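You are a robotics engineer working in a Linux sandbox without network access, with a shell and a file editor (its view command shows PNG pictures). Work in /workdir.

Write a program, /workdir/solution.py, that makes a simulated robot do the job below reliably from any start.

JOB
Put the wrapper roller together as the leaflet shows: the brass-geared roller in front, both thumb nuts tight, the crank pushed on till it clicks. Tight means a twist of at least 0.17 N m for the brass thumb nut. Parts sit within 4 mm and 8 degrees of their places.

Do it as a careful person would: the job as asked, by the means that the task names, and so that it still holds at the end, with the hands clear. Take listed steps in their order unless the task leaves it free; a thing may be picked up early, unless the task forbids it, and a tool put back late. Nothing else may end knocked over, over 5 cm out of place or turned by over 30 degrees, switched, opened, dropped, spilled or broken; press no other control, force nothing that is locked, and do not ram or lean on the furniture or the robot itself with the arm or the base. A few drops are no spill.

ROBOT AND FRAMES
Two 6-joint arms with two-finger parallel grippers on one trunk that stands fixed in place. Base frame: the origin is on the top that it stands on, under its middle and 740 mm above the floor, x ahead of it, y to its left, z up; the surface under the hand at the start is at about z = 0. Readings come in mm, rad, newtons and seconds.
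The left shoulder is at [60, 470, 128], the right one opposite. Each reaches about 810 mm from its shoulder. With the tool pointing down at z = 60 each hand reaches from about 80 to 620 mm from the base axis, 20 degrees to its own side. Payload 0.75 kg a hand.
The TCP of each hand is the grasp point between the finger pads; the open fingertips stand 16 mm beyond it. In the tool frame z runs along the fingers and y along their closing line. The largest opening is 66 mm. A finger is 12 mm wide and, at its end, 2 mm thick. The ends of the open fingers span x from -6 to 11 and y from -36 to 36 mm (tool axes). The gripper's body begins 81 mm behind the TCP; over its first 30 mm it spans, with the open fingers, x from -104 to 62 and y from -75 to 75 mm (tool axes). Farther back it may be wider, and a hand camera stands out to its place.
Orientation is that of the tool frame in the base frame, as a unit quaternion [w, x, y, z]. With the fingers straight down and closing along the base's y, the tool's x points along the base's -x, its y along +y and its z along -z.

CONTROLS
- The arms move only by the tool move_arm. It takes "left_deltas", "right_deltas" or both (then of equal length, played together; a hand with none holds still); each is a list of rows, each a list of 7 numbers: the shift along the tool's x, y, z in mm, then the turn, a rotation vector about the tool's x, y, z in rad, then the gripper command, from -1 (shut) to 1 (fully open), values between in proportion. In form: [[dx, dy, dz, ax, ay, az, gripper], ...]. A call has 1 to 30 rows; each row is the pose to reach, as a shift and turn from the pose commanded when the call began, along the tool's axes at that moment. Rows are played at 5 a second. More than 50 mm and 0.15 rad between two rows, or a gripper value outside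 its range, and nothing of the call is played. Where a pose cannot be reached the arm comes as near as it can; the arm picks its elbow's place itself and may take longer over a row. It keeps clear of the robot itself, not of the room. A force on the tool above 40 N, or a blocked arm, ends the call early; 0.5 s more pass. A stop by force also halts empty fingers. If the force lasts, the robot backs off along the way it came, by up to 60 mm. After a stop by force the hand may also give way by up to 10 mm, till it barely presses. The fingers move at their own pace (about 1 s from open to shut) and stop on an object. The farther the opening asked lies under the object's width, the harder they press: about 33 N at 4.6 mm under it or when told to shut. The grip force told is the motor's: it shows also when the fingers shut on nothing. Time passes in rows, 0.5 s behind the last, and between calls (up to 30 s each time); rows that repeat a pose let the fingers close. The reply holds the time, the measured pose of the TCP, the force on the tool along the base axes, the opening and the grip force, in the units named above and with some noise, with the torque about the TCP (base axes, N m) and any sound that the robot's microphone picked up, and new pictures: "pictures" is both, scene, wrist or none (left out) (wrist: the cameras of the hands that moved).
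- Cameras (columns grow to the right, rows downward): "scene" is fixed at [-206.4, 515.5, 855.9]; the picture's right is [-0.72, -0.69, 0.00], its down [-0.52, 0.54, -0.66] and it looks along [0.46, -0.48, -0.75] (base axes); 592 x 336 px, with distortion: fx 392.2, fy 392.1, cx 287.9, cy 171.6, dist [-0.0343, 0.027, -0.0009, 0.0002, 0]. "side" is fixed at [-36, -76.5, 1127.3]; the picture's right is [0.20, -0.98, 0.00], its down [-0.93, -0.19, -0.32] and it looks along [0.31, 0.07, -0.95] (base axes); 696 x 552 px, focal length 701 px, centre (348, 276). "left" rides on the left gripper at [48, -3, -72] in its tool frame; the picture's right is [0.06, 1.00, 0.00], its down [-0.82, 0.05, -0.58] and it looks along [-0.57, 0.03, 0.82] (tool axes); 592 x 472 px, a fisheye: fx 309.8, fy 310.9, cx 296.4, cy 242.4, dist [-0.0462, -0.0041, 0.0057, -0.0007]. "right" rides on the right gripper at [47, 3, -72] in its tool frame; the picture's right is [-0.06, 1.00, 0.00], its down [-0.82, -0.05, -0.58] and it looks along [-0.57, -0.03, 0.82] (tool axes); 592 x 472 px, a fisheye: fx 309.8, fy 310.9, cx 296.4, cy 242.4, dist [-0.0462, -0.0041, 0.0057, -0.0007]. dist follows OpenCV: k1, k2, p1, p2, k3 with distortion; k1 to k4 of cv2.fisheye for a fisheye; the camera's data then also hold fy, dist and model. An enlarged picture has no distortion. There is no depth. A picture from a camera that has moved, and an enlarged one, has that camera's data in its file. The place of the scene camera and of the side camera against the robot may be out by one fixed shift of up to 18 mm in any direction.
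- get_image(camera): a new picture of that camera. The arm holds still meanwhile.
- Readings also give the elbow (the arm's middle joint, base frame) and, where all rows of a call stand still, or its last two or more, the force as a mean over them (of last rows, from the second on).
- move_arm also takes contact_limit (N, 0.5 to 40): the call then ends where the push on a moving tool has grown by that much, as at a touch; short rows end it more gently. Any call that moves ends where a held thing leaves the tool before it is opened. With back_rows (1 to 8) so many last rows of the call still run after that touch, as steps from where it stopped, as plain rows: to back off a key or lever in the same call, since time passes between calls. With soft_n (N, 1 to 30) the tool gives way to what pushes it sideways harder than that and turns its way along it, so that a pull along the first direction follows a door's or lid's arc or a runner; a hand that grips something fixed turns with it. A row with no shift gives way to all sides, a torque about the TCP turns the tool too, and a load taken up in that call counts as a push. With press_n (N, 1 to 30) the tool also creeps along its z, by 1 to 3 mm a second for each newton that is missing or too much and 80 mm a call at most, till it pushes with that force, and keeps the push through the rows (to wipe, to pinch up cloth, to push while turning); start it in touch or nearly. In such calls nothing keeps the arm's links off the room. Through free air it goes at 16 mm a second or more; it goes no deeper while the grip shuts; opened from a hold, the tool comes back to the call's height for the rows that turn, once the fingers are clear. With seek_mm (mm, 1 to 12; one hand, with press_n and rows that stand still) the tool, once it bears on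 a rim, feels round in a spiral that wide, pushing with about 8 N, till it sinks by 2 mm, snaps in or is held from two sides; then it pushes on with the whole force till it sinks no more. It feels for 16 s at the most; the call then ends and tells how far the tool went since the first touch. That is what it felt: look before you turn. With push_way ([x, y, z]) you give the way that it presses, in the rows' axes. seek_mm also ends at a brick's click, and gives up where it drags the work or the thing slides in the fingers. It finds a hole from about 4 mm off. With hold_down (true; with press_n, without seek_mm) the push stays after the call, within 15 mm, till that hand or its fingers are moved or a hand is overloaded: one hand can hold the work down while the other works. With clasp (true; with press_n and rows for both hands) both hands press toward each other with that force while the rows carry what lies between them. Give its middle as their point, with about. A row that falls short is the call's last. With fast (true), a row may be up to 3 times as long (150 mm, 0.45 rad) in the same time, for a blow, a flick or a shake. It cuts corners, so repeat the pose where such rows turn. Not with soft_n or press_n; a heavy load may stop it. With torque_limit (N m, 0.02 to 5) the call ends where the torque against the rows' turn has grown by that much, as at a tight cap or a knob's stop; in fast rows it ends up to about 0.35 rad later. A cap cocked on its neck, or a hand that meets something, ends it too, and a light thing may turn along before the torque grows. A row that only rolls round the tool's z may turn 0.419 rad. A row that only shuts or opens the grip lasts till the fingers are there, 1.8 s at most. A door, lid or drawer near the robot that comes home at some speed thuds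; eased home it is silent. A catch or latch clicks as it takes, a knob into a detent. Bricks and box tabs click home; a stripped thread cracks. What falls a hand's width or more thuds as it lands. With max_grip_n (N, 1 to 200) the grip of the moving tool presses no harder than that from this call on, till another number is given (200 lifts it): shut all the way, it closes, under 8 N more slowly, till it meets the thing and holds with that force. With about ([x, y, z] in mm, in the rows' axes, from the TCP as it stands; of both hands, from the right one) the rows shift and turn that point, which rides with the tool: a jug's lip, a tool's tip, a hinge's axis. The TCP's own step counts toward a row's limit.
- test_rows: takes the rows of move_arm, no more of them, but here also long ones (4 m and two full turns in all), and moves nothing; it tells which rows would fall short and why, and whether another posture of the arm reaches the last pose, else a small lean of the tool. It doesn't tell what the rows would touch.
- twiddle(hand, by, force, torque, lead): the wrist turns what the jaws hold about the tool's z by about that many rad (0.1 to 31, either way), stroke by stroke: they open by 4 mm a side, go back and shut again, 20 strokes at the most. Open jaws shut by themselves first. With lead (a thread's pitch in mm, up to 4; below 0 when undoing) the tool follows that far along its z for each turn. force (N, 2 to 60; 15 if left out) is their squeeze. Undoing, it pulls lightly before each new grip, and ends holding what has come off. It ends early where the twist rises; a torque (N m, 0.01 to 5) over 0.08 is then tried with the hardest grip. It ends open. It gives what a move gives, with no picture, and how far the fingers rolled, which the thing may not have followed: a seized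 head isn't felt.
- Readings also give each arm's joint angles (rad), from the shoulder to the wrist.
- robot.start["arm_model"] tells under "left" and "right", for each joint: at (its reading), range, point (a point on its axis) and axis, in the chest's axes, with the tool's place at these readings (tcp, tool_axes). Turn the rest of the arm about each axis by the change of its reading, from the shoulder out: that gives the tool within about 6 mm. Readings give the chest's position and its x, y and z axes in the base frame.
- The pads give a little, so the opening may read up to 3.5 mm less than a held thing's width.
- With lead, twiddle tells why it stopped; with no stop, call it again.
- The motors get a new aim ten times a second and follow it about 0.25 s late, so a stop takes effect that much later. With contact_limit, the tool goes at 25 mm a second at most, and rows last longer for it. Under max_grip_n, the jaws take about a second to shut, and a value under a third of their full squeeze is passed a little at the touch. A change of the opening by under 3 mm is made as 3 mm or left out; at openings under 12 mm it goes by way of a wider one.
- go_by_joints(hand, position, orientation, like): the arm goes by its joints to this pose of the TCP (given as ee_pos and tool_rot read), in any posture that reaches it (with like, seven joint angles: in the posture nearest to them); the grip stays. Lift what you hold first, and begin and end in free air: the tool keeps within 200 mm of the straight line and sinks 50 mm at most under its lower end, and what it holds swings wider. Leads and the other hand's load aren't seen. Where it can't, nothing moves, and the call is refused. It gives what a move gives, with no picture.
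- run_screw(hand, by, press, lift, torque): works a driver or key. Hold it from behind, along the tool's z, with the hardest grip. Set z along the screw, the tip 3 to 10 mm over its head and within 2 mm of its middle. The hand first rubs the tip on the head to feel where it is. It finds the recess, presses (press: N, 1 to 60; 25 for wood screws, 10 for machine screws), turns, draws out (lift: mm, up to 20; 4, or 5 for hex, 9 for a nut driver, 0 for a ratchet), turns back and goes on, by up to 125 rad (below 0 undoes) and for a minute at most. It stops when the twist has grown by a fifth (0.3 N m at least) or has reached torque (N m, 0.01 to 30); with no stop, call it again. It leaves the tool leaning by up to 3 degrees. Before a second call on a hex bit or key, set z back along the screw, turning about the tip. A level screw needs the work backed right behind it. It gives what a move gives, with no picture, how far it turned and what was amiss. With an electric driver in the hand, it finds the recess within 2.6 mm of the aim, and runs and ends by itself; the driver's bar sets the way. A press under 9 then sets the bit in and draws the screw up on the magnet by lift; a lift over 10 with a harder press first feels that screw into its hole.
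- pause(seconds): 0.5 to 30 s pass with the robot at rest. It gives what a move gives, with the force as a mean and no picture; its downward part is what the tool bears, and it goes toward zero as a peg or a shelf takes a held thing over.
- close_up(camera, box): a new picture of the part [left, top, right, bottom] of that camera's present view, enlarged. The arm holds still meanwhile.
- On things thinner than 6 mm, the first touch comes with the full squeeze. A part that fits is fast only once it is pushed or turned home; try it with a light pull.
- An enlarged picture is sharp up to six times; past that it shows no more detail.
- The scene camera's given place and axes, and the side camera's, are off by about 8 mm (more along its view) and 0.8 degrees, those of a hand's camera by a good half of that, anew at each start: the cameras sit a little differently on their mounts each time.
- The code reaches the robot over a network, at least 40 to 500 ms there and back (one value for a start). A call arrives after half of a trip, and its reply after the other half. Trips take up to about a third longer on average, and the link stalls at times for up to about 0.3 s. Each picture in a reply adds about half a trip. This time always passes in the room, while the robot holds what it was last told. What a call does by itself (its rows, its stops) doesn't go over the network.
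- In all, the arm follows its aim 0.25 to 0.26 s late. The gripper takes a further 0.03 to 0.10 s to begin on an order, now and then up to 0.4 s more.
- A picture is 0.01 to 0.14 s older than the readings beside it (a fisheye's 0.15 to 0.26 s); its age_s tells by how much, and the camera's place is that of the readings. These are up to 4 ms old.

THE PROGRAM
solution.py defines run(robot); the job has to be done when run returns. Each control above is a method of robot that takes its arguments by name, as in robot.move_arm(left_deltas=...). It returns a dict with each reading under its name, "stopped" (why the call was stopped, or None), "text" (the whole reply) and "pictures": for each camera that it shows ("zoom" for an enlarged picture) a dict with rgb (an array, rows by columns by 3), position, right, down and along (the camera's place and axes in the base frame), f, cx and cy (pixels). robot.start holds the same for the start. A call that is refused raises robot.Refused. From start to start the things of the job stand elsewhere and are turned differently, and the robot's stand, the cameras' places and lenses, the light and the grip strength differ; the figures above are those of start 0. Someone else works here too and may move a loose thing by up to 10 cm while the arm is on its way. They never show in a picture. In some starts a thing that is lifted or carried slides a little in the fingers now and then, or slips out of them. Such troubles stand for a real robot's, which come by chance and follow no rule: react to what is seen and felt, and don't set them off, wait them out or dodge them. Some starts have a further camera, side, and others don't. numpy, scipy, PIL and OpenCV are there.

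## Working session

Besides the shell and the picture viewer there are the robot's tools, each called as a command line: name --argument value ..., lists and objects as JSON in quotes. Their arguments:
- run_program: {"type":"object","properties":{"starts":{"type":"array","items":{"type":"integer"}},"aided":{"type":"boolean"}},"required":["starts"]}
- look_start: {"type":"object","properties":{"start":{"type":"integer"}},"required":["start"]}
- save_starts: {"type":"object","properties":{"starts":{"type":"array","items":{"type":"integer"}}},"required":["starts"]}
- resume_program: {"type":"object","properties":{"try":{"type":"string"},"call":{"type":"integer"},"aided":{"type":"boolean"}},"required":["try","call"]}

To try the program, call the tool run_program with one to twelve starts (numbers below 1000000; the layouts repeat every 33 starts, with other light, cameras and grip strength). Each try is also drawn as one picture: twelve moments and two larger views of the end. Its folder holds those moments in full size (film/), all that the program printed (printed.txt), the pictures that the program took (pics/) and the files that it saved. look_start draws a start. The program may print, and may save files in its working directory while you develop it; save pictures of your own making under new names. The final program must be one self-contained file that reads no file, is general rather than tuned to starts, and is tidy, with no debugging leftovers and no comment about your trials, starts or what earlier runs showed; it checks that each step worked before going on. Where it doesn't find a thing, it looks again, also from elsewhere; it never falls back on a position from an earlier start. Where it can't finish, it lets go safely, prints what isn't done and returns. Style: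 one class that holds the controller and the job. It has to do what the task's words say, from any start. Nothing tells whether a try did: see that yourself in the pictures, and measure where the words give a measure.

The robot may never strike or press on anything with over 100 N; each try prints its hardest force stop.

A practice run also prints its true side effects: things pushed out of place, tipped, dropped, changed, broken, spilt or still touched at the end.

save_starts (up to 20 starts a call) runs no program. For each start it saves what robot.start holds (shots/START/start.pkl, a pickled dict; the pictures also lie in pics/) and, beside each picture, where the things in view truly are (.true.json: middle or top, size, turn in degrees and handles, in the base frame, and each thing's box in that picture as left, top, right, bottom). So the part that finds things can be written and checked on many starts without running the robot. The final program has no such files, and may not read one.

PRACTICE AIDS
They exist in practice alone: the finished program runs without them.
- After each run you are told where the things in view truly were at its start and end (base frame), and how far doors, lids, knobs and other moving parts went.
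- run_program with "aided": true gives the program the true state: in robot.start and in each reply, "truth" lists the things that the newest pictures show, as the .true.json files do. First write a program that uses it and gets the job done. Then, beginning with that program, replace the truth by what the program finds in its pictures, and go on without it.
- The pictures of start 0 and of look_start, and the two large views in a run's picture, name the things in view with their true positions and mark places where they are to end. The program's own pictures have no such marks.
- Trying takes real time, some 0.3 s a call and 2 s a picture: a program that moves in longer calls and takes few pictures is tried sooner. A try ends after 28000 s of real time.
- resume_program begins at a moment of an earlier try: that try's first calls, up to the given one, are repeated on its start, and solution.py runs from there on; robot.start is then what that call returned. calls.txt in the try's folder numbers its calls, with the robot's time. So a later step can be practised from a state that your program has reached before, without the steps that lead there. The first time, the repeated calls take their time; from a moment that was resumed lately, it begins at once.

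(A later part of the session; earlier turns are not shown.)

```bash
cd /workdir && sed -n 521,1020p /tmp/built.py
```

```text
def edge_slopes(edges, holder):
    """How far each edge point moves across itself, in pixels, as if it rode on a holder that takes a small step."""
    points = camera_of(edges.view)[:3, 3] + edges.rays * edges.distance[:, None]
    across = edges.across @ holder.pose[:3, :3]
    lever = np.cross(apply(inverse(holder.pose), points), across)
    return np.c_[across, lever] * (edges.view.f / edges.distance)[:, None]


def belief(holder, mean, covariance, base=None):
    """What is known of a pose beforehand; with base, of the pose as seen from that other holder."""
    return SimpleNamespace(holder=holder, mean=mean, weight=np.linalg.inv(covariance), base=base)


def fit(views, things, beliefs, reaches=(12, 5, 3), screens=(), spacing=5):
    """Moves every holder that has a belief till the things' edges lie on those in the pictures.

    Leaves with each holder its covariance, and with each thing its support, its detail and its ends: the shares of its
    outline, of its other edges and of those across its y axis that were found. The long flanks of a roller mirror their
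    surroundings and count for little."""
    holders = list({id(b.holder): b.holder for b in beliefs}.values())
    slot = {id(h): slice(6 * k, 6 * k + 6) for k, h in enumerate(holders)}
    size = 6 * len(holders)
    for reach in reaches:
        known, pull = np.zeros((size, size)), np.zeros(size)
        for b in beliefs:
            seen = b.holder.pose if b.base is None else inverse(b.base.pose) @ b.holder.pose
            slope = np.zeros((6, size))
            slope[:, slot[id(b.holder)]] = np.eye(6)
            if id(b.base) in slot:
                slope[:, slot[id(b.base)]] = -adjoint(inverse(seen))
            known += slope.T @ b.weight @ slope
            pull -= slope.T @ b.weight @ twist_of(inverse(b.mean) @ seen)
        sets = []
        for view, thing in ((view, thing) for view in views for thing in view.shows or things):
            others = [other for other in (*(view.shows or things), *screens) if other is not thing]
            edges = visible_edges(view, thing, others, spacing)
            if len(edges.index):
                find_edges(edges, reach)
                edges.slope = np.zeros((len(edges.index), size))
                for holder, sign in ((thing, 1), (view.carrier, -1)):
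                    if id(holder) in slot:
                        edges.slope[:, slot[id(holder)]] += sign * edge_slopes(edges, holder)
                edges.noise = np.hypot(0.5, 0.25 * view.f / edges.distance)
                sets.append(edges)
        change, told = np.linalg.solve(known, pull), np.zeros((size, size))
        if sets:
            slope, offset, weight, noise = (np.concatenate([getattr(e, name) for e in sets])
                                            for name in ('slope', 'offset', 'weight', 'noise'))
            change = np.zeros(size)
            for blur in np.geomspace(reach / 2, max(reach / 8, 0.5), 10):
                width = np.hypot(blur, noise)
                vote = weight * np.exp(-0.5 * ((offset - (slope @ change)[:, None]) / width[:, None]) ** 2)
                vote /= vote.sum(axis=1, keepdims=True) + 0.15
                firmness = 0.25 / (noise ** 2 + 0.2 * blur ** 2)
                told = (slope.T * vote.sum(axis=1) * firmness) @ slope
                change = np.linalg.solve(known + told, pull + slope.T @ ((vote * offset).sum(axis=1) * firmness))
        for holder in holders:
            holder.pose = holder.pose @ step(change[slot[id(holder)]])
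    covariance = np.linalg.inv(known + told)
    for holder in holders:
        holder.covariance = covariance[slot[id(holder)], slot[id(holder)]]
    for thing in things:
        outline, worth, inner, ends = [], [], [], []
        for e in sets:
            if e.thing is thing:
                miss = np.abs(e.offset - (e.slope @ change)[:, None]) / (1 + e.noise[:, None])
                e.found = np.max((miss < 1) * np.minimum(1, 3 * e.weight), axis=1)
                outline += list(e.found[e.free])
                worth += list(thing.form.worth[e.index[e.free]])
                inner += list(e.found[~e.free])
                ends += list((e.found * e.weight[:, 0])[np.abs(e.across @ thing.pose[:3, 1]) > 0.25])
        thing.count, thing.support = len(outline), np.dot(outline, worth) / (sum(worth) + 3)
        thing.detail, thing.ends = (sum(inner) + 3) / (len(inner) + 4), sum(ends) / (len(ends) + 4)
    return sets


def refit(views, thing, screens, starts, doubt, good=0.8, reaches=(24, 12, 5, 3), spacing=5):
    """Fits a part alone from one start after another, till so good a share of its outline is found.

    Keeps the first result unless another is clearly better."""
    tried = []
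    for start in starts:
        thing.pose = start
        fit(views, [thing], [belief(thing, start, doubt)], reaches, screens, spacing)
        tried.append((thing.support + 0.07 * (not tried), thing.support, thing.detail, thing.count, thing.pose))
        if thing.support > good:
            break
    _, thing.support, thing.detail, thing.count, thing.pose = max(tried, key=lambda one: one[0])


# ---------------------------------------------------------------- searching the table for a part

CELL, LEVEL, BEARINGS = 2.5, 4.0, 8


def ground(board, points, margin=0):
    """Height of the table or the board under points, as if the board were larger by margin."""
    inside = apply(inverse(board.pose), points)[..., :2]
    return BOARD_TOP * np.all((inside > BOARD.low[:2] - margin) & (inside < BOARD.high[:2] + margin), axis=-1)


def free_range(view, screens):
    """For every fourth pixel of a fisheye picture, how far one sees before the hand or a screen is in the way."""
    rows, columns = view.rgb.shape[:2]
    x, y = np.meshgrid((np.arange(0, columns, 4) + 0.5 - view.cx) / view.f, (np.arange(0, rows, 4) + 0.5 - view.cy) / view.fy)
    angles = np.linspace(0, 1.55, 60)
    radius = np.hypot(x, y) + 1e-9
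    angle = np.interp(radius, angles * np.polyval([*view.dist[3::-1], 1], angles ** 2), angles)
    rays = np.dstack([x * np.sin(angle) / radius, y * np.sin(angle) / radius, np.cos(angle)]).reshape(-1, 3)
    distance = hit_distance(view, rays @ camera_of(view)[:3, :3].T, screens).reshape(x.shape)
    return cv2.erode(np.minimum(distance, 2000).astype(np.float32), np.ones((3, 3)))


def search_area(views, board, low, high, screens=()):
    """A grid on the table that the pictures get laid onto, level by level."""
    grid = np.stack(np.meshgrid(np.arange(low[0], high[0], CELL), np.arange(low[1], high[1], CELL), 0.0, indexing='ij'), -1)
    grid = grid[:, :, 0]
    grid[..., 2] = BOARD_TOP if board is None else cv2.blur(ground(board, grid), (17, 17))
    return SimpleNamespace(views=views, ranges=[free_range(view, screens) for view in views], grid=grid, layers={})


def layer(area, level):
    """Maps of one level over the grid: edges by their bearing, and colours; means over the pictures that see there."""
    if level not in area.layers:
        maps, total = {}, np.full(area.grid.shape[:2], 0.03, np.float32)
        for view, free in zip(area.views, area.ranges):
            points = area.grid + Z * level * LEVEL
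            local = apply(inverse(camera_of(view)), points)
            spots, distance = pixels(view, local), np.linalg.norm(local, axis=-1)
            steep = (camera_of(view)[2, 3] - points[..., 2]) / distance
            seen = in_picture(view, spots, 4) & (distance < sample(free, spots / 4))
            weight = (seen * ramp(steep, 0.5, 0.9) * (300 / np.maximum(distance, 200)) ** 2).astype(np.float32)
            flat = sample(view.soft, spots)
            grey = flat.mean(axis=2, keepdims=True)
            channels = np.dstack([grey, 1.7 * (flat - grey)])
            dx, dy = (cv2.Sobel(channels, cv2.CV_32F, *order) / 4 for order in ((0, 1), (1, 0)))
            cosine, sine = np.sum(dx * dx - dy * dy, axis=2), np.sum(2 * dx * dy, axis=2)
            energy = np.hypot(cosine, sine) + 1e-6
            strength = ramp(np.sqrt(energy) / (2.5 + 0.04 * grey[..., 0]), 0.7, 3.5)
            for k in range(BEARINGS):
                agree = (cosine * np.cos(2 * np.pi * k / BEARINGS) + sine * np.sin(2 * np.pi * k / BEARINGS)) / energy
                maps[k] = maps.get(k, 0.01) + weight * (strength * np.maximum(agree, 0) ** 3).astype(np.float32)
            for colour in ('red', 'blue', 'yellow', 'pale', 'grey'):
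                maps[colour] = maps.get(colour, 0.01) + weight * likeness(colour, flat)
            total += weight
        area.layers[level] = {key: np.pad((value / total * 250).astype(np.uint8), 70) for key, value in maps.items()}
    return area.layers[level]


def template(sort, rest):
    """What shows of a resting part from above: points on its upper edges with their bearings, and points by colour."""
    above = make_view(dict(rgb=np.zeros((400, 400, 3)), f=3000, cx=200, cy=200),
                      SimpleNamespace(pose=pose(3000 * Z, turn(np.pi * X))))
    edges = visible_edges(above, SimpleNamespace(form=sort.form, pose=rest), [], sort.form.radius / 12 + 2)
    upper = np.maximum(sort.form.one[edges.index] @ rest[2, :3], sort.form.two[edges.index] @ rest[2, :3]) > 0.05
    upper &= np.abs(sort.form.along[edges.index] @ rest[2, :3]) < 0.9
    lines = np.c_[apply(rest, sort.form.points[edges.index]), np.arctan2(edges.across[:, 1], edges.across[:, 0])][upper]
    corners = apply(rest, sort.form.corners)
    targets = np.random.default_rng(0).uniform(corners.min(axis=0), corners.max(axis=0), (1500, 3))
    eye = apply(inverse(rest), 3000 * Z)
    rays = unit(apply(inverse(rest), targets) - eye)
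    distance = first_hit(sort.form, eye, rays)
    hits = eye + rays[np.isfinite(distance)] * (distance[np.isfinite(distance), None] + 0.1)
    solid = np.maximum.reduceat(hits @ sort.form.planes[:, :3].T + sort.form.planes[:, 3], sort.form.starts, axis=1).argmin(axis=1)
    tint = np.array(sort.tints, object)[solid]
    return lines, {colour: hits[tint == colour][:24] for colour in set(tint) if colour}


def propped(sort):
    """The poses over level ground that a part may have when it lies on other things or leans against them."""
    found = []
    for rest in sort.rests:
        found += [moved(rest, Z * height) for height in range(8, 136, 8)]
        for axis, extent in zip((Y, X), np.ptp(apply(rest, sort.form.corners), axis=0)):
            stride = min(24 / extent, 0.3)
            for angle, sign in itertools.product(np.arange(stride, 1, stride), BOTH):
                leaning = pose(axes=turn(axis * sign * angle)) @ rest
                found.append(moved(leaning, -Z * lowest(sort.form, leaning)))
    return found


def matches(area, sort, rests):
    """Where, shifted and turned from one of rests, a part's edges and colours suit the maps best, as (score, pose) pairs."""
    rows, columns = area.grid.shape[:2]

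    def mean_at(points, keys):
        total = np.zeros((rows, columns), np.uint16)
        for (x, y, z), key in zip(points, keys):
            i, j = 70 + round(x / CELL), 70 + round(y / CELL)
            total += layer(area, round(z / LEVEL))[key][i:i + rows, j:j + columns]
        return total.astype(np.float32) / (250 * len(points))

    found = []
    for rest in rests:
        lines, tints = template(sort, rest)
        repeats = sum(abs((rest @ flip @ inverse(rest))[2, 2] - 1) < 1e-6 for flip in sort.alike)
        span = 2 * np.pi / repeats
        yaws = np.linspace(0, span, int(np.ceil(span * np.hypot(lines[:, 0], lines[:, 1]).max() / 5)), endpoint=False)
        best, best_yaw = np.zeros((rows, columns), np.float32), np.zeros((rows, columns))
        for yaw in yaws:
            bearings = np.round((lines[:, 3] + yaw) * BEARINGS / np.pi).astype(int) % BEARINGS
            score = mean_at(lines[:, :3] @ turn(Z * yaw).T, bearings)
            for colour, points in tints.items():
                score *= np.sqrt(mean_at(apply(pose(axes=turn(Z * yaw)) @ rest, points), [colour] * len(points)))
            best_yaw[score > best] = yaw
            best = np.maximum(best, score)
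        peaks = np.argwhere((best == cv2.dilate(best, np.ones((9, 9)))) & (best > 0.2))
        found += [(best[i, j], pose(area.grid[i, j], turn(Z * best_yaw[i, j])) @ rest) for i, j in peaks]
    return sorted(found, key=lambda match: -match[0])[:400]


def resting(sort, place, board):
    """The one or two ways in which a part comes to rest near place, the more level first, and their covariance."""
    centre = apply(place, sort.form.centre)
    ups = np.array([(rest @ flip)[2, :3] for rest in sort.rests for flip in sort.alike]) @ place[:3, :3].T
    up, found = ups[ups[:, 2].argmax()], {}
    for margin in (-3, 3):
        axes = turn(unit(np.cross(up, Z)) * np.arccos(min(up[2], 1))) @ place[:3, :3]
        for _ in range(3):
            points = (sort.feet - sort.form.centre) @ axes.T
            height, a, b = linprog(X, -np.c_[np.ones(len(points)), points[:, :2]],
                                   points[:, 2] - ground(board, points + centre, margin),
                                   bounds=[(0, None), (-0.15, 0.15), (-0.15, 0.15)]).x
            axes = turn((b, -a, 0)) @ axes
        found[round(height)] = pose((*centre[:2], height), axes) @ pose(-sort.form.centre)
    to_part = adjoint(inverse(place) @ pose(centre))
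    return sorted(found.values(), key=lambda one: -(one @ inverse(place))[2, :3] @ up), to_part @ spread((4, 4, 0.8), (1.2, 1.2, 6)) @ to_part.T


def tumbled(sort, place):
    """A round part's other ways of lying at the same spot."""
    level = (rest for rest in sort.rests if abs(rest[2, :3] @ sort.spin) < 0.5)
    rests = sort.rests + [flip @ rest for rest in level for flip in turns_about(Z, range(24, 360, 24))]
    floor = apply(place, sort.form.centre) * (1, 1, 0) + Z * lowest(sort.form, place)
    return [moved(rest, floor - apply(rest, sort.form.centre) * (1, 1, 0)) for rest in rests]


def overlaps(form, place, others):
    """Whether, seen from above, the inner part of a convex shape covers that of one of the others."""
    for other, there in others:
        for (one, here), (two, where) in itertools.permutations([(form, place), (other, there)]):
            points = apply(here, one.centre + np.vstack([(one.corners - one.centre) * share for share in (0, 0.35, 0.7)]))
            points[:, 2] = min(apply(where, two.centre)[2], apply(here, one.centre)[2] + 15)
            if depth_in(two, apply(inverse(where), points)).max() > 1:
                return True
    return False


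def tint_share(views, thing, screens=()):
    """How well the pictures show a part's colours where its upper side is thought to be."""
    centred = moved(thing.pose, -thing.pose[:3, 3])
    shares = []
    for colour, points in template(thing.sort, centred)[1].items():
        points, votes = apply(thing.pose, points), [np.array([0.5])]
        for view in views:
            local = apply(inverse(camera_of(view)), points)
            spots = pixels(view, local)
            reach = hit_distance(view, unit(local) @ camera_of(view)[:3, :3].T, [thing, *screens])
            seen = in_picture(view, spots) & (reach > np.linalg.norm(local, axis=1) - 1.5)
            votes.append(likeness(colour, sample(view.soft, spots[None])[0])[seen])
        shares.append(np.concatenate(votes).mean())
    return min(shares, default=1.0)
# ---------------------------------------------------------------- the arms

HANDS = ('left', 'right')
SIGN = {'left': -1, 'right': 1}
SHOULDER = {'left': np.array([60, 470, 128.0]), 'right': np.array([60, -470, 128.0])}
UPPER_ARM, CRANK_ANGLE, FOREARM, WRIST = 305.9, 0.196, 300.0, 199.7
# Plans keep the joints between JOINT_LOW and JOINT_HIGH; corrections on the way may use up to JOINT_STOPS.
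JOINT_LOW = np.array([-2.8, -1.7, 0.47, -2.5, 0.3, -2.9])
JOINT_HIGH = np.array([2.8, 1.12, 2.95, 2.5, 2.08, 2.9])
JOINT_STOPS = np.array([[-3, -1.75, 0.3, -3, 0.15, -3], [3, 1.18, 3.05, 3, 2.16, 3]])


def forward(hand, q):
    """The tool's pose at these joint angles, and a point on each joint's axis and its direction."""
    s = SIGN[hand]
    swing = turn(Z * s * q[0])
    fore = swing @ turn(Y * (q[1] + q[2]))
    rolled = fore @ turn(Z * s * q[3])
    axes = rolled @ turn(Y * q[4]) @ turn(Z * s * q[5])
    elbow = SHOULDER[hand] + swing @ turn(Y * (q[1] + CRANK_ANGLE)) @ Z * UPPER_ARM
    wrist = elbow + fore[:, 2] * FOREARM
    points = np.array([SHOULDER[hand], SHOULDER[hand], elbow, wrist, wrist, wrist])
    lines = np.array([s * Z, swing[:, 1], swing[:, 1], s * fore[:, 2], rolled[:, 1], s * axes[:, 2]])
    return pose(wrist + axes[:, 2] * WRIST, axes), points, lines


def joints_for(hand, tool):
    """Joint angles for a tool pose, elbow up and wrist unflipped; for one too far away, those of the stretched arm."""
    s = SIGN[hand]
    x, y, z = tool[:3, 3] - tool[:3, 2] * WRIST - SHOULDER[hand]
    cosine = np.clip((x * x + y * y + z * z - UPPER_ARM ** 2 - FOREARM ** 2) / (2 * UPPER_ARM * FOREARM), -1, 0.985)
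    heading, bend = np.arctan2(y, x), np.arccos(cosine)
    lean = np.arctan2(np.hypot(x, y), z) - np.arctan2(FOREARM * np.sin(bend), UPPER_ARM + FOREARM * cosine)
    rest = (turn(Z * heading) @ turn(Y * (lean + bend))).T @ tool[:3, :3]
    return np.array([s * heading, lean - CRANK_ANGLE, bend + CRANK_ANGLE, s * np.arctan2(rest[1, 2], rest[0, 2]),
                     np.arccos(np.clip(rest[2, 2], -1, 1)), s * np.arctan2(rest[2, 1], -rest[2, 0])])


def jacobian(hand, q):
    """Twist of the tool, in its own axes, for a turn of each joint."""
    tool, points, lines = forward(hand, q)
    return np.c_[np.cross(lines, tool[:3, 3] - points) @ tool[:3, :3], lines @ tool[:3, :3]].T


def pointing(heading, lean=0.0, roll=0.0):
    """Tool axes: fingers down, leaning by lean towards heading, the camera behind them unless rolled (degrees)."""
    return turn(Z * heading * DEG) @ turn(Y * (180 - lean) * DEG) @ turn(Z * roll * DEG)


def along_z(start, way):
    way = unit(way)
    side = unit(np.cross(way, (0.6, 0.8, 0.0123)))
    return pose(start, np.c_[side, np.cross(way, side), way])


UPPER_LINK = shape([barrel(2, [(40, 50), (UPPER_ARM + 35, 50)], sides=8)], pitch=12)
FORE_LINK = shape([barrel(2, [(-30, 36), (FOREARM, 36)], sides=8)], pitch=12)
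ARM_FOOT = shape([barrel(2, [(0, 112), (22, 112)], sides=8), barrel(2, [(22, 80), (175, 80)], sides=8)], pitch=12)
POLE = shape([barrel(2, [(0, 62), (25, 62)], sides=8), box((-30, 30), (-30, 30), (25, 900))], pitch=12)
FIXTURES = [(POLE, pose())] + [(ARM_FOOT, pose(SHOULDER[hand] * (1, 1, 0))) for hand in HANDS]


def own_foot(hand):
    return FIXTURES[1 + HANDS.index(hand)]


def link_bodies(hand, q):
    shoulder, _, elbow, wrist = forward(hand, q)[1][:4]
    return [(UPPER_LINK, along_z(shoulder, elbow - shoulder)), (FORE_LINK, along_z(elbow, wrist - elbow))]


# How the true tool pose differs from the readings: offsets of the six joints, of the tool, of the arm's foot,
# and a rest that holds only near the present posture.
JOINTS, TOOL, FOOT, LOCAL = (slice(k, k + 6) for k in range(0, 24, 6))
LOCAL_DOUBT = spread(0.6, 0.18)
FIRST_DOUBT = block_diag(np.diag((np.array([1.2, 1, 1.2, 3.5, 1.8, 3]) * DEG) ** 2), spread(0.6, 0.25),
                         spread((12, 12, 3), (0.5, 0.5, 2)), LOCAL_DOUBT)

# Per joint, in rad: half the band in which friction holds it, how far it sags, and the run-up that takes up the band.
SLACK = np.array([4.5, 14, 6, 5, 5, 5]) / 1000
FIRST_SAG = np.array([0, -18, -8, 0, 0, 0]) / 1000
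SAG_LIMITS = np.array([[-16, -55, -50, -26, -48, -26], [18, 30, 42, 26, 22, 30]]) / 1000
RUN_UP = np.array([5, 8, 10, 8, 10, 8]) / 1000
STIFFNESS = np.array([92, 260, 215, 73, 128, 9]) * 1000  # N mm for a radian


def foot_shift(arm):
    return pose(SHOULDER[arm.hand]) @ step(arm.error[FOOT]) @ pose(-SHOULDER[arm.hand])


def true_tool(arm, q):
    """Where the tool is thought to be when the joints read q."""
    return foot_shift(arm) @ forward(arm.hand, q + arm.error[JOINTS])[0] @ step(arm.error[TOOL] + arm.error[LOCAL])


def nearest_readings(arm, tool):
    """What the joints read when the tool truly is as near to this pose as it can get."""
    ideal = inverse(foot_shift(arm)) @ tool @ inverse(step(arm.error[TOOL] + arm.error[LOCAL]))
    return np.clip(joints_for(arm.hand, ideal) - arm.error[JOINTS], *JOINT_STOPS)


def readings_for(arm, tool):
    """What the joints read when the tool truly is at this pose; None unless that is well within reach."""
    q = nearest_readings(arm, tool)
    return q if np.all((q > JOINT_LOW) & (q < JOINT_HIGH)) else None


def error_slopes(arm, q):
    """Twist of the true tool, in its own axes, for each of the arm's errors."""
    foot = adjoint(inverse(true_tool(arm, q)) @ pose(SHOULDER[arm.hand]))
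    return np.hstack([jacobian(arm.hand, q + arm.error[JOINTS]), np.eye(6), foot, np.eye(6)])


# ---------------------------------------------------------------- the controller and the job

FRAME_DOUBT, FRAME_CREEP = spread((1.5, 1.5, 0.1), (0.04, 0.04, 0.6)), spread((0.15, 0.15, 0.01), (0.01, 0.01, 0.05))
FRAME_LOST = spread((15, 15, 0.1), (0.04, 0.04, 6))
SURVEY = [((370, 120), -55), ((210, 110), -80), ((470, 330), -20), ((240, 330), -45)]
TABLE, MIDDLE = ((20, -600), (680, 600)), ((200, -250), (600, 250))
SPOTS = [(x, y) for x in (-135, -165, -105, -240) for y in (0, 50, -50, 100, -100)]
BACK, LIFT, PATIENCE = 30.0, 30.0, 8
SEAT_DOUBT = spread((1.5, 1.5, 0.5), (0.4, 0.4, 1))
FEELING = np.array([(0, 0), (1.3, 0), (0, 1.3), (-1.3, 0), (0, -1.3)])
WOUND_BACK, STROKE, SNUG, PROOFS = 2.75, 5.2, 0.13, (0.26, 0.24, 0.22, 0.2)
HANGING = [pose((0, -out, 1), turn(X * droop * DEG)) for out, droop in ((8, 8), (13, 16), (0, 0))]
HOLD_DOUBT = spread((3, 1, 3), (1.2, 6, 1.5))
SLIDES = [np.zeros(6)] + [s * np.array(slide) for slide in ((0, 0, 0, 0, 0.2, 0), (0, 0, 7, 0, 0, 0), (7, 0, 0, 0, 0, 0),
                                                            (0, 0, 0, 0.2, 0, 0), (0, 0, 0, 0, 0.45, 0)) for s in BOTH]


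def strain(q):
    """A cost for postures that are stretched out or near a joint's limit."""
    return 12 * max(0, 0.9 - q[2]) ** 2 + 10 * np.maximum(0, 0.15 - np.minimum(q - JOINT_LOW, JOINT_HIGH - q)).sum()


def flat(place):
    """The nearest pose that is level on the table."""
    return pose(place[:3, 3] * (1, 1, 0), turn(Z * np.arctan2(place[1, 0], place[0, 0])))


def apart(one, other, lever=40.0):
    """How far two poses differ, in mm; a turn counts by what it moves at the end of lever."""
    twist = twist_of(inverse(one) @ other)
    return np.hypot(np.linalg.norm(twist[:3]), lever * np.linalg.norm(twist[3:]))


def aimed(axes, target, distance):
    """The tool pose with these axes at which the camera has a point well in view, so far away."""
    return pose(target - axes @ (distance * unit((-0.36, 0, 0.93)) + (48, 0, -72)), axes)


def seated(sort, seat, place):
    """Whether a part at this place is well within what counts as that seat; a nut may be anywhere on its thread."""
    miss = inverse(seat) @ place
    axes, shift = miss[:3, :3], apply(miss, sort.form.centre) - sort.form.centre
    angle = np.linalg.norm(turn_of(axes)) if sort.spin is None else np.arccos(min(1, sort.spin @ axes @ sort.spin))
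    if sort is NUT:
        return np.linalg.norm(shift - Z * np.clip(shift[2], -THREAD, 0)) < sort.leeway and angle < 14 * DEG
    return np.linalg.norm(shift) < sort.leeway and angle < 6 * DEG


def between(one, other, share):
    return one @ step(twist_of(inverse(one) @ other) * share)


class WrapperRollerJob:
    """Puts the wrapper roller together. A step that goes wrong raises RuntimeError and is tried anew."""

    def __init__(self, robot):
        self.robot, self.things, self.missed, self.clicked = robot, [], [], False
        self.board = self.frame = self.last_place = None
        self.arms = [SimpleNamespace(hand=hand, error=np.zeros(24), doubt=FIRST_DOUBT.copy(), sag=FIRST_SAG,
                                     q=None, opening=WIDEST, held=None, hold=None, mount=None, way_out=[], misses=[])
                     for hand in HANDS]
        self.note(robot.start)

    # ------------------------------------------------------------ readings

    def note(self, reply):
        """Takes over the readings of a reply; what is known of an arm's local error fades as it moves."""
        self.reply = reply
        self.clicked |= any(sound in str(reply.get('heard')) for sound in ('snap', 'click'))
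        for arm in self.arms:
            w, x, y, z = reply[arm.hand + '_tool_rot']
            arm.read = pose(reply[arm.hand + '_ee_pos'], Rotation.from_quat([x, y, z, w]).as_matrix())
            arm.joints, arm.gap = list(reply[arm.hand + '_joint angles']), reply[arm.hand + '_finger_gap']
            q = np.delete(arm.joints, 2)
            slope, miss = jacobian(arm.hand, q)[:3], twist_of(inverse(forward(arm.hand, q)[0]) @ arm.read)[:3]
            q = q + np.linalg.solve(slope.T @ slope + 3e4 * np.eye(6), slope.T @ miss)
            if arm.q is not None:
                self.fade(arm, np.linalg.norm(q - arm.q))
            arm.q = q
        return reply

    @staticmethod
    def fade(arm, amount):
        keep = np.ones(24)
        keep[LOCAL] = np.exp(-amount)
        arm.error, arm.doubt = arm.error * keep, arm.doubt * np.outer(keep, keep)
        arm.doubt[LOCAL, LOCAL] += (1 - np.exp(-2 * amount)) * LOCAL_DOUBT

    @staticmethod
    def tool(arm):
        return true_tool(arm, arm.q)

    def other(self, arm):
        return self.arms[arm is self.arms[0]]

    # ------------------------------------------------------------ moving

    def synchronise(self, arm):
        """Makes the arm's command known by sending it to where it is; only in free air."""
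        x, y, z, w = Rotation.from_matrix(arm.read[:3, :3]).as_quat()
        self.halted(arm)
        try:
            self.note(self.robot.go_by_joints(hand=arm.hand, position=arm.aim[:3, 3].tolist(),
                                              orientation=[float(v) for v in (w, x, y, z)], like=arm.joints))
        except self.robot.Refused:
            pass

    @staticmethod
    def halted(arm):
        """After a stop the command is where the arm stands."""
        arm.aim, arm.command, arm.goal, arm.ways = arm.read, arm.q, arm.q, np.zeros(6)

    def play(self, arm, commands, pace=1.0, **options):
        """Sends the arm's command through these joint angles; False if the move was stopped."""
        poses, last = [], arm.command
        for q in commands:
            count = int(np.abs(q - last).max() / (0.12 * pace)) + 1
            while True:
                rows = [forward(arm.hand, last + (q - last) * k / count)[0] for k in range(count + 1)]
                steps = np.array([twist_of(inverse(a) @ b) for a, b in zip(rows, rows[1:])]).reshape(-1, 2, 3)
                if np.all(np.linalg.norm(steps, axis=2) < np.array([40, 0.125]) * pace):
                    break
                count += 1
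            poses += rows[1:]
```

```bash
cd /workdir && sed -n 1021,1500p /tmp/built.py
```

```text
            last = q
        while poses:
            rows, poses = poses[:22], poses[22:]
            deltas = [[*twist_of(inverse(arm.aim) @ row).tolist(), float(2 * arm.opening / WIDEST - 1)] for row in rows]
            reply = self.note(self.robot.move_arm(**{arm.hand + '_deltas': deltas}, pictures='none', **options))
            if reply['stopped']:
                self.halted(arm)
                return False
            arm.aim = rows[-1]
        arm.command = last
        return True

    def follow(self, arm, path, pace=1.0, learn=0.0):
        """Takes the joint readings through path; each command leads its joint by its sag and its slack in friction."""
        commands = []
        for goal in path:
            before, arm.ways = arm.ways, np.sign(goal - arm.goal) * (np.abs(goal - arm.goal) > 0.001)
            if np.any(arm.ways * before < np.abs(arm.ways)):
                commands.append(arm.goal + arm.sag + (0.2 * before + 0.8 * arm.ways) * SLACK)
            commands.append(goal + arm.sag + arm.ways * SLACK)
            arm.goal = goal
        if not self.play(arm, commands, pace):
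            raise RuntimeError(f'the {arm.hand} arm was stopped: {self.reply["stopped"]}')
        arm.sag = np.clip(arm.sag + learn * (arm.goal - arm.q), *SAG_LIMITS)

    def reach(self, arm, tool):
        q = nearest_readings(arm, tool)
        if apart(true_tool(arm, q), tool) > 10:
            raise RuntimeError(f'a pose is out of reach of the {arm.hand} arm')
        return q

    def line(self, arm, tool, pace=0.6, learn=0.0):
        """A straight move of the true tool."""
        start = true_tool(arm, arm.goal)
        count = int(apart(start, tool, 100) / 20) + 1
        self.follow(arm, [self.reach(arm, between(start, tool, (k + 1) / count)) for k in range(count)], pace, learn)

    def settle(self, arm, tool, way, within=0.8, points=((0, 0, 0),), tries=7):
        """Comes to a pose with every joint turning as it will on the way on, till points of the tool are so near
        their lines along that way. Tells how far off they stay."""
        q = self.reach(arm, tool)
        onward = np.linalg.solve(jacobian(arm.hand, q + arm.error[JOINTS]), np.r_[way @ tool[:3, :3], 0, 0, 0])
        ways = np.where(onward > -0.0001, 1, -1)
        for attempt in range(tries):
            self.follow(arm, [q - ways * RUN_UP, q], learn=0.8 if attempt == 0 else 0.5)
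            miss = apply(self.tool(arm), points) - apply(tool, points)
            off = np.linalg.norm(miss - 0.65 * np.outer(miss @ way, way), axis=1).max()
            if off <= within:
                break
        return off

    def relax(self, arm):
        """Takes the strain off an arm: its command goes to the middle of the band in which friction holds it."""
        arm.goal, arm.ways = arm.q, np.zeros(6)
        self.play(arm, [arm.q + arm.sag])

    def push(self, arm, tool, way, most):
        """Pushes along a line through a pose, harder and harder up to most newtons, till there is a click or the hand
        strays. Tells how far short of the pose it ends."""
        for force in range(6, most + 1, 3):
            miss = self.tool(arm)[:3, 3] - tool[:3, 3]
            if self.clicked or miss @ way > 7 or np.linalg.norm(np.cross(miss, way)) > 6:
                break
            q = self.reach(arm, moved(tool, way * (miss @ way)))
            torques = jacobian(arm.hand, q)[:3].T @ (force * way @ tool[:3, :3])
            if not self.play(arm, [q + arm.sag + arm.ways * SLACK + torques / STIFFNESS], 0.3):
                break
        short = (tool[:3, 3] - self.tool(arm)[:3, 3]) @ way
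        self.relax(arm)
        return short

    def roll(self, arm, angle, stride=0.4, **options):
        """Turns the hand about its own axis; True if the torque against it stopped the turn."""
        count = int(abs(angle) / stride) + 1
        rows = [[0, 0, 0, 0, 0, angle * (k + 1) / count, float(2 * arm.opening / WIDEST - 1)] for k in range(count)]
        stopped = self.note(self.robot.move_arm(**{arm.hand + '_deltas': rows}, pictures='none', **options))['stopped']
        if stopped:
            self.halted(arm)
            self.relax(arm)
        else:
            change = np.eye(6)[5] * SIGN[arm.hand] * angle
            arm.aim, arm.command, arm.goal = arm.aim @ pose(axes=turn(Z * angle)), arm.command + change, arm.goal + change
        return 'torque' in (stopped or '')

    def set_fingers(self, arm, opening):
        arm.opening = float(np.clip(opening, 0, WIDEST))
        self.play(arm, [arm.command])

    # ------------------------------------------------------------ keeping clear

    def bodies(self, arm, tool, gap=None, held=True):
        """The hand at a pose, with what it holds."""
        carried = [(arm.held.form, tool @ arm.hold)] if held and arm.held else []
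        return hand_bodies(tool, max(arm.gap, arm.opening) if gap is None else gap) + carried

    def obstacles(self, without=()):
        known = list(FIXTURES)
        if self.frame:
            known += [(FRAME, self.frame.pose), (STUDS, self.frame.pose)]
            known += [(form, self.board.pose) for form in (BOARD, HOLDERS, LEAFLET)]
        skip = [id(thing) for thing in (*without, *(arm.held for arm in self.arms))]
        return known + [(thing.form, thing.pose) for thing in self.things if id(thing) not in skip]

    def room_for(self, arm, q, obstacles):
        """The least gap between an arm at these readings and its surroundings."""
        bodies = self.bodies(arm, true_tool(arm, q))
        links = link_bodies(arm.hand, q + arm.error[JOINTS])
        return min(clearance(bodies, obstacles), min(lowest(*body) for body in bodies),
                   clearance(links, [body for body in obstacles if body is not own_foot(arm.hand)]))

    def raised(self, arm, q, height):
        """Readings with the tool so much higher, and nearer to the shoulder where the reach asks for it."""
        tool = true_tool(arm, q)
        inward = unit((SHOULDER[arm.hand] - tool[:3, 3]) * (1, 1, 0))
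        options = (readings_for(arm, moved(tool, Z * height + inward * shift)) for shift in (0, 25, 50, 90, 140))
        return next((option for option in options if option is not None), q)

    def travel(self, arm, goal, margin=12.0):
        """Goes to these readings by the joints, over whatever is in the way."""
        partner = self.other(arm)
        obstacles = self.obstacles() + self.bodies(partner, self.tool(partner)) + link_bodies(partner.hand, partner.q)
        ends = self.room_for(arm, arm.q, obstacles), self.room_for(arm, goal, obstacles)
        best, best_path = -np.inf, None
        heights = sorted(itertools.product((0, 40, 90, 160, 240), repeat=2), key=lambda pair: (max(pair), sum(pair)))
        for first, second, by_home in [(*pair, home) for home in (False, True) for pair in heights]:
            path = [self.raised(arm, arm.q, first)] * bool(first) + [self.home(arm)] * by_home
            path += [self.raised(arm, goal, second)] * bool(second) + [goal]
            samples = np.vstack([np.linspace(a, b, int(np.abs(b - a).max() / 0.035) + 2)[1:]
                                 for a, b in zip([arm.q] + path, path)])
            worst = np.inf
            for k in np.argsort(np.arange(len(samples)) * 0.618034 % 1):
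                needed = min(margin, ends[0] - 1 + 1.5 * k, ends[1] - 1 + 1.5 * (len(samples) - 1 - k))
                worst = min(worst, self.room_for(arm, samples[k], obstacles) - needed)
                if worst < min(best, 0):
                    break
            if worst > best:
                best, best_path = worst, path
            if best >= 0:
                break
        if best < 4 - margin:
            raise RuntimeError(f'no free way for the {arm.hand} arm')
        self.follow(arm, best_path, 0.7 if arm.held else 1.0, learn=0.5)

    @staticmethod
    def home(arm):
        return joints_for(arm.hand, pose((290, -SIGN[arm.hand] * 450, 270), pointing(0)))

    def park(self, arm):
        if np.abs(arm.q - self.home(arm)).max() > 0.1:
            self.travel(arm, self.home(arm))

    # ------------------------------------------------------------ looking

    def look(self, *arms):
        """Pictures from these hands, taken once the arms have come to rest."""
        self.note(self.robot.pause(seconds=0.5))
        for arm in arms:
            picture, partner = self.robot.get_image(camera=arm.hand)['pictures'][arm.hand], self.other(arm)
            if arm.mount is None:
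                arm.mount = inverse(arm.read) @ camera_in(picture)
            carrier = SimpleNamespace(pose=self.tool(arm), arm=arm, q=arm.q, gap=arm.gap)
            blinds = hand_bodies(self.tool(partner), partner.gap) + link_bodies(partner.hand, partner.q)
            blinds = [(form, inverse(carrier.pose) @ place) for form, place in blinds]
            arm.view = make_view(picture, carrier, arm.mount, hand_bodies(pose(), arm.gap)[:4] + [(RAIL, pose())] + blinds)
        return [arm.view for arm in arms]

    def calibrate_camera(self, arm, views):
        """Finds where the camera truly sits on the hand, from the fingers in its pictures."""
        camera, fingers, copies = SimpleNamespace(pose=arm.mount), [], []
        for view in views:
            places = {side: finger_place(side, view.carrier.gap) for side in BOTH}
            shows = [SimpleNamespace(form=FINGER_ENDS[side], pose=places[side]) for side in BOTH]
            roots = [(FINGER_ROOTS[side], inverse(arm.mount) @ places[side]) for side in BOTH]
            copies.append(SimpleNamespace(**{**vars(view), 'carrier': camera, 'mount': pose(), 'blinds': roots, 'shows': shows}))
            fingers += shows
        fit(copies, fingers, [belief(camera, arm.mount, spread((2.3, 2.3, 5), 0.4))], reaches=(40, 25, 12, 6, 3), spacing=4)
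        if np.mean([finger.support for finger in fingers]) < 0.5:
            return False
        arm.mount = camera.pose
        for view in views:
            view.mount = arm.mount
        return True

    @staticmethod
    def carrier_belief(view):
        arm, q = view.carrier.arm, view.carrier.q
        slopes = error_slopes(arm, q)
        return belief(view.carrier, true_tool(arm, q), slopes @ arm.doubt @ slopes.T)

    def study(self, views, things=(), beliefs=(), reaches=(12, 5, 3), learn=True):
        """Fits pictures to the frame, the board and these things, and corrects the arms' errors by them."""
        before, known = self.frame.pose, [self.carrier_belief(view) for view in views]
        screens = [thing for thing in self.things if not any(thing is one for one in things)]
        screens.append(SimpleNamespace(form=STUDS, pose=self.frame.pose))
        standing = belief(self.frame, before, self.frame.covariance + FRAME_CREEP)
        fit(views, [self.frame, self.board, *things], [*known, standing, *beliefs], reaches, screens)
        self.place_frame(self.frame.pose if self.frame.support > 0.5 else before)
        if learn and (self.frame.support > 0.5 or self.frame.count < 40):
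            for prior in known:
                carrier, arm = prior.holder, prior.holder.arm
                gain = arm.doubt @ error_slopes(arm, carrier.q).T @ prior.weight
                arm.error = arm.error + gain @ twist_of(inverse(prior.mean) @ carrier.pose)
                arm.doubt = arm.doubt + gain @ (carrier.covariance - np.linalg.inv(prior.weight)) @ gain.T

    def place_frame(self, place):
        """Notes where the frame stands, with all that is seated in it."""
        self.frame.pose = flat(place)
        for thing in self.things:
            if thing.seat is not None:
                thing.pose = self.frame.pose @ thing.seat

    def find_frame(self, view):
        """Where a picture shows the frame, and where the hand then is as seen from the frame; None if it doesn't show."""
        known, found = self.carrier_belief(view), []
        for _, place in matches(search_area([view], None, *MIDDLE), STAND, STAND.rests)[:4]:
            frame, view.carrier.pose = SimpleNamespace(form=FRAME, pose=place), known.mean
            fit([view], [frame], [known, belief(frame, place, FRAME_LOST)], (20, 10, 5, 3))
            found.append((frame.support, flat(frame.pose), inverse(frame.pose) @ view.carrier.pose))
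        best = max(found, key=lambda one: one[0], default=(0,))
        return best[1:] if best[0] > 0.7 else None

    def check_frame(self):
        """Looks from above whether the frame has been pushed out of its place, and follows it."""
        before, (x, y, _) = self.frame.pose, self.frame.pose[:3, 3]
        arm = self.arms[int(y < 0)]
        view = self.overlook(arm, (x - 45, y - SIGN[arm.hand] * 90), SIGN[arm.hand] * 55)
        if view is None:
            return
        known, found = self.carrier_belief(view), []
        for shift, angle in [(0 * X, 0), *itertools.product((15 * X, -15 * X, 15 * Y, -15 * Y), (7, -7))]:
            view.carrier.pose = known.mean
            self.place_frame(before @ pose(shift, turn(Z * angle * DEG)))
            fit([view], [self.frame], [known, belief(self.frame, self.frame.pose, FRAME_LOST)], (20, 10, 5, 3), self.things)
            found.append((self.frame.support + 0.1 * (not found), self.frame.pose))
        support, place = max(found, key=lambda one: one[0])
        view.carrier.pose, self.frame.covariance = known.mean, FRAME_DOUBT
        self.place_frame(place if support > 0.5 and apart(place, before, 100) > 4 else before)
        self.study([view])

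    def set_gauge(self, views, sightings):
        """Fixes the frame and the board in the robot's axes, from one picture of each hand."""
        place = flat(between(sightings[0][0], sightings[1][0], 0.5))
        self.frame = SimpleNamespace(form=FRAME, pose=place)
        self.board = SimpleNamespace(form=BOARD, pose=place)
        for view, (_, hand) in zip(views, sightings):
            view.carrier.pose = place @ hand
        beliefs = [belief(self.frame, place, FRAME_DOUBT), belief(self.board, place, spread((5, 5, 0.1), (0.04, 0.04, 1)))]
        fit(views, [self.frame, self.board], beliefs + [self.carrier_belief(view) for view in views])
        self.frame.pose, self.board.pose = flat(self.frame.pose), flat(self.board.pose)
        self.study(views, reaches=(3,))

    def centre_gauge(self):
        """Shifts all that is known so that the shoulders, as the pictures have placed them, are where they belong."""
        left, right = (apply(foot_shift(arm), SHOULDER[arm.hand]) for arm in self.arms)
        middle = flat(pose((left + right) / 2, np.c_[np.cross(unit(left - right), Z), unit(left - right), Z]))
        shift = pose(SHOULDER['left'] * X) @ inverse(middle)
        self.frame.pose, self.board.pose = shift @ self.frame.pose, shift @ self.board.pose
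        for arm in self.arms:
            arm.error[FOOT] = twist_of(pose(-SHOULDER[arm.hand]) @ shift @ foot_shift(arm) @ pose(SHOULDER[arm.hand]))

    def fixed_screens(self):
        return [self.frame, SimpleNamespace(form=LEAFLET, pose=self.board.pose)]

    def lying_guesses(self, area, sort):
        """Likely poses of a part on the bare table or board."""
        occupied = [(thing.sort.bulk, thing.pose) for thing in self.things] + [(STAND.bulk, self.frame.pose), *FIXTURES]
        return (match for match in matches(area, sort, sort.rests) if not overlaps(sort.bulk, match[1], occupied))

    def propped_guesses(self, area, sort):
        """Likely poses of a part on top of other things or against them."""
        props, known = [body for body in self.obstacles() if body[0] is not BOARD], []
        for score, place in matches(area, sort, propped(sort)):
            if all(apart(place, other) > 12 for other in known) and -7 < clearance([(sort.form, place)], props) < 7:
                known.append(place)
                yield score, place

    def candidate(self, views, sort, place, is_propped=False, instead_of=None):
        """A part fitted from a guess to the best of these pictures, with its merit."""
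        thing = SimpleNamespace(sort=sort, form=sort.form, pose=place, seat=None, tight=False, propped=is_propped)
        screens = [self.frame] + [other for other in self.things if other is not instead_of]
        views = sorted(views, key=lambda view: -len(visible_edges(view, thing, screens, 4).index))[:4]
        for reaches in ((8, 5), (5, 3)):
            means, doubt = self.expected(thing)
            refit(views, thing, screens, means, doubt, reaches=reaches, spacing=3)
        edges = (0.7 * thing.support + 0.3 * thing.detail) * thing.count / (thing.count + 8)
        thing.merit = edges ** 1.5 * tint_share(views, thing, screens) ** 0.3 * (0.9 if is_propped else 1)
        return thing

    def sort_out_nut(self, views, nut):
        """A nut looks much the same however it lies, so every way is tried."""
        if not nut.propped:
            options = [self.candidate(views, NUT, place, instead_of=nut) for place in [nut.pose, *tumbled(NUT, nut.pose)]]
            nut.pose = max(options, key=lambda option: option.merit * (1.1 if option is options[0] else 1)).pose

    def expected(self, thing):
        """The poses that a part that isn't held may have near the one it is thought to have, and their covariance."""
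        if thing.propped or lowest(thing.form, thing.pose) > BOARD_TOP + 4:
            return [thing.pose], spread(3, 5)
        return resting(thing.sort, thing.pose, self.board)

    def search(self, area, sort, count, anyhow):
        """Up to count parts of a sort that the area's pictures show; with anyhow, also those that don't lie flat."""
        guesses = [(*guess, False) for guess in itertools.islice(self.lying_guesses(area, sort), 3 + 2 * count)]
        guesses += [(*guess, True) for guess in itertools.islice(self.propped_guesses(area, sort), 10 * anyhow)]
        found, taken = [], []
        for (score, place, is_propped), twin in itertools.product(guesses, sort.twins):
            found.append(self.candidate(area.views, sort, place @ twin, is_propped))
            found[-1].merit *= score ** 0.3
        for thing in sorted(found, key=lambda one: -one.merit):
            if (thing.merit > 0.3 and clearance([(sort.form, thing.pose)], self.obstacles()) > -6
                    and not overlaps(sort.bulk, thing.pose, [(sort.bulk, other.pose) for other in taken])):
                taken.append(thing)
        return taken[:count]

    def viewpoint(self, arm, target, heading, distance=340.0):
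        """Readings at which the camera looks steeply down at a point on the table; None out of reach."""
        for lean, turned in itertools.product((-15, 0, 12), (0, 40, -40)):
            q = readings_for(arm, aimed(pointing(heading + turned, lean), (*target[:2], 0), distance))
            if q is not None:
                return q
        return None

    def overlook(self, arm, target, heading):
        """A picture of the table round a point; None if that is out of reach."""
        q = self.viewpoint(arm, target, heading)
        if q is None:
            return None
        self.park(self.other(arm))
        arm.opening = WIDEST
        self.travel(arm, q)
        return self.look(arm)[0]

    def survey(self, turned=0):
        """Pictures of the whole table from both hands, those of the middle first."""
        views = {arm.hand: [self.overlook(arm, (x, -SIGN[arm.hand] * y), -SIGN[arm.hand] * (heading + turned))
                            for (x, y), heading in SURVEY] for arm in self.arms}
        return [view for pair in zip(*views.values()) for view in pair if view]

    def get_bearings(self):
        """Places the cameras on the hands, and the frame and the board among the arms."""
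        views = self.survey()
        for arm in self.arms:
            if not self.calibrate_camera(arm, [view for view in views if view.carrier.arm is arm]):
                raise RuntimeError(f'the {arm.hand} camera does not show its fingers')
        sightings = [self.find_frame(view) for view in views[:2]]
        if None in sightings:
            raise RuntimeError('the frame was not found')
        self.set_gauge(views[:2], sightings)
        for view in views[2:]:
            view.carrier.pose = self.carrier_belief(view).mean
            self.study([view], reaches=(25, 12, 5, 3))
        self.centre_gauge()
        for view in views:
            view.carrier.pose = self.carrier_belief(view).mean
            self.study([view], reaches=(5, 3), learn=False)
        self.take_stock(views, TABLE)

    def take_stock(self, views, bounds, lost=None):
        """Searches the pictures for all parts that aren't known; a lost sort may have fallen anyhow, even into a seat."""
        area = search_area(views, self.board, *bounds, self.fixed_screens() + self.things)
        for sort in SEARCH_ORDER:
            missing = len(sort.seats) - sum(thing.sort is sort for thing in self.things)
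            for thing in self.search(area, sort, missing, sort is lost) if missing else ():
                if sort is NUT and lost is NUT:
                    self.sort_out_nut(views, thing)
                if any(seated(sort, self.frame.pose @ target.seat, thing.pose) for target in self.seat_targets(sort)):
                    thing.seat = inverse(self.frame.pose) @ thing.pose
                self.things.append(thing)

    # ------------------------------------------------------------ choosing a hand, a hold and a way

    def access(self, arm, hold, place, route, obstacles, play):
        """The cost of having a part in this hold at place, coming or going by route, and the opening to use there.

        play lists by how much the fingers might open, the best first."""
        tool = place @ hold.tool
        stops = [tool @ pose(-Z * BACK * share) for share in (0, 0.4, 1)] + [moved(tool, shift) for shift in route]
        postures = [readings_for(arm, stop) for stop in stops]
        if any(q is None for q in postures):
            return np.inf, None
        if clearance(link_bodies(arm.hand, postures[0]), [body for body in obstacles if body is not own_foot(arm.hand)]) < 10:
            return np.inf, None
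        cost = max(strain(q) for q in postures) + 2.5 * sum(apart(tool, miss) < 14 for miss in arm.misses)
        cost += (36 - clearance([(PALM, forward(arm.hand, postures[0])[0])], [own_foot(arm.hand)], 36)) / 3
        cost += 2 * (4 - clearance([(PALM, tool)], obstacles, 4))
        best = np.inf, None
        for rank, extra in enumerate(play):
            opening, room = min(hold.width + extra, WIDEST), 5.0
            for k, stop in enumerate(stops):
                bodies = hand_bodies(stop, opening if k < 3 else hold.width)
                room = min(clearance(bodies, obstacles, room), *(lowest(*body) for body in bodies))
                if room < -2:
                    break
            else:
                cramped = (5 - room) ** 2 / 12 + 5 * max(0, 0.4 - room)
                best = min(best, (cost + 0.4 * rank + cramped, opening), key=lambda one: one[0])
                if room > 3:
                    break
        return best

    def seat_targets(self, sort):
        """The free seats of a sort, in every way round that the part can sit there."""
        taken = [thing.seat[:3, 3] for thing in self.things if thing.seat is not None]
        route = sort.route @ self.frame.pose[:3, :3].T
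        return [SimpleNamespace(seat=seat @ flip, place=self.frame.pose @ seat @ flip @ sort.poise, route=route,
                                drop=sort.drop, cost=rank / 2 + sort.swing * np.linalg.norm(turn_of(flip[:3, :3])),
                                leads_on=lambda: True)
                for rank, seat in enumerate(sort.seats) for flip in sort.turns
                if all(np.linalg.norm(seat[:3, 3] - other) > 12 for other in taken)]

    def delivery(self, arm, hold, targets, obstacles, limit=np.inf):
        """The cheapest way to leave a part held so at one of the targets; None if none is cheaper than limit."""
        best = None
        for target in (target for target in targets if target.seat is None or hold.cost < INTERIM):
            way = -unit(target.route[-1])
            for drop in range(0, target.drop + 1, 3):
                if target.cost + drop / 12 >= limit:
                    break
                cost, opening = self.access(arm, hold, moved(target.place, -way * drop), target.route + way * drop,
                                            obstacles, (14, 8, 5))
                if cost + target.cost + drop / 12 < limit and target.leads_on():
                    limit = cost + target.cost + drop / 12
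                    best = SimpleNamespace(target=target, drop=drop, opening=opening, cost=limit)
        return best

    def spot_targets(self, thing, obstacles, go_on=True):
        """Free places for a part before the frame or beside where it lay; with go_on, those from which a hand could take
        it on to a seat."""
        def can_take(place, options):
            return not go_on or any(self.access(arm, hold, place, [LIFT * Z], obstacles, (24, 16))[0] < 3
                                    for _, arm, hold in options)

        sort, seats, targets = thing.sort, self.seat_targets(thing.sort) * go_on, []
        onward = [(arm, hold, self.delivery(arm, hold, seats, obstacles)) for arm in self.arms for hold in sort.holds]
        onward = [(arm, hold, hold.cost + leave.cost) for arm, hold, leave in onward if leave]
        others = [body for body in obstacles if body[0] is not BOARD]
        places = [self.board.pose @ pose((x, y, 0), turn(Z * yaw * DEG)) @ rest
                  for (x, y), rest, yaw in itertools.product(SPOTS, sort.rests, range(0, 360, 30))]
        places += [resting(sort, moved(thing.origin, 35 * way), self.board)[0][0] for way in (X, -X, Y, -Y)]
        for place in places:
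            under = ground(self.board, apply(place, sort.form.corners))
            place = moved(place, Z * (under.max() - lowest(sort.form, place)))
            room = clearance([(sort.bulk, place)], others, 30)
            if under.min() < under.max() or room < 10:
                continue
            options = []
            for arm, hold, cost in onward:
                tool = place @ hold.tool
                q = readings_for(arm, tool @ pose(-Z * BACK)) if tool[2, 2] < -0.5 else None
                options += [] if q is None else [(cost + strain(q), arm, hold)]
            options.sort(key=lambda option: option[0])
            if options or not go_on:
                leads_on = functools.cache(functools.partial(can_take, place, options[:3]))
                targets.append(SimpleNamespace(seat=None, place=place, route=np.array([20 * Z]), drop=0, leads_on=leads_on,
                                               cost=sum(option[0] for option in options[:1]) + (30 - room) / 10))
        return sorted(targets, key=lambda target: target.cost)

    def choose(self, thing, targets, obstacles):
        """The best hand and hold for taking a part to one of the targets; None if there is none."""
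        best, limit = None, np.inf
        for hold, arm in itertools.product(sorted(thing.sort.holds, key=lambda one: one.cost), self.arms):
            if hold.cost >= limit:
                break
            cost, opening = self.access(arm, hold, thing.pose, [LIFT * Z], obstacles, (24, 16, 10))
            leave = self.delivery(arm, hold, targets, obstacles, limit - hold.cost - cost) if opening else None
            if leave:
                limit = hold.cost + cost + leave.cost
                best = SimpleNamespace(arm=arm, hold=hold, opening=opening, leave=leave, cost=limit)
        return best

    def plan(self, thing, choose, may_mount=True):
        """What choose makes of a part's seats, or, if that is too awkward, of the places from which it can go on,
        or else of any free place."""
        obstacles = self.obstacles([thing])
        direct = choose(self.seat_targets(thing.sort), obstacles) if may_mount else None
        if direct and direct.cost < 10:
            return direct
        options = [option for option in (direct, choose(self.spot_targets(thing, obstacles), obstacles)) if option]
        if not options:
            return choose(self.spot_targets(thing, obstacles, False), obstacles)
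```

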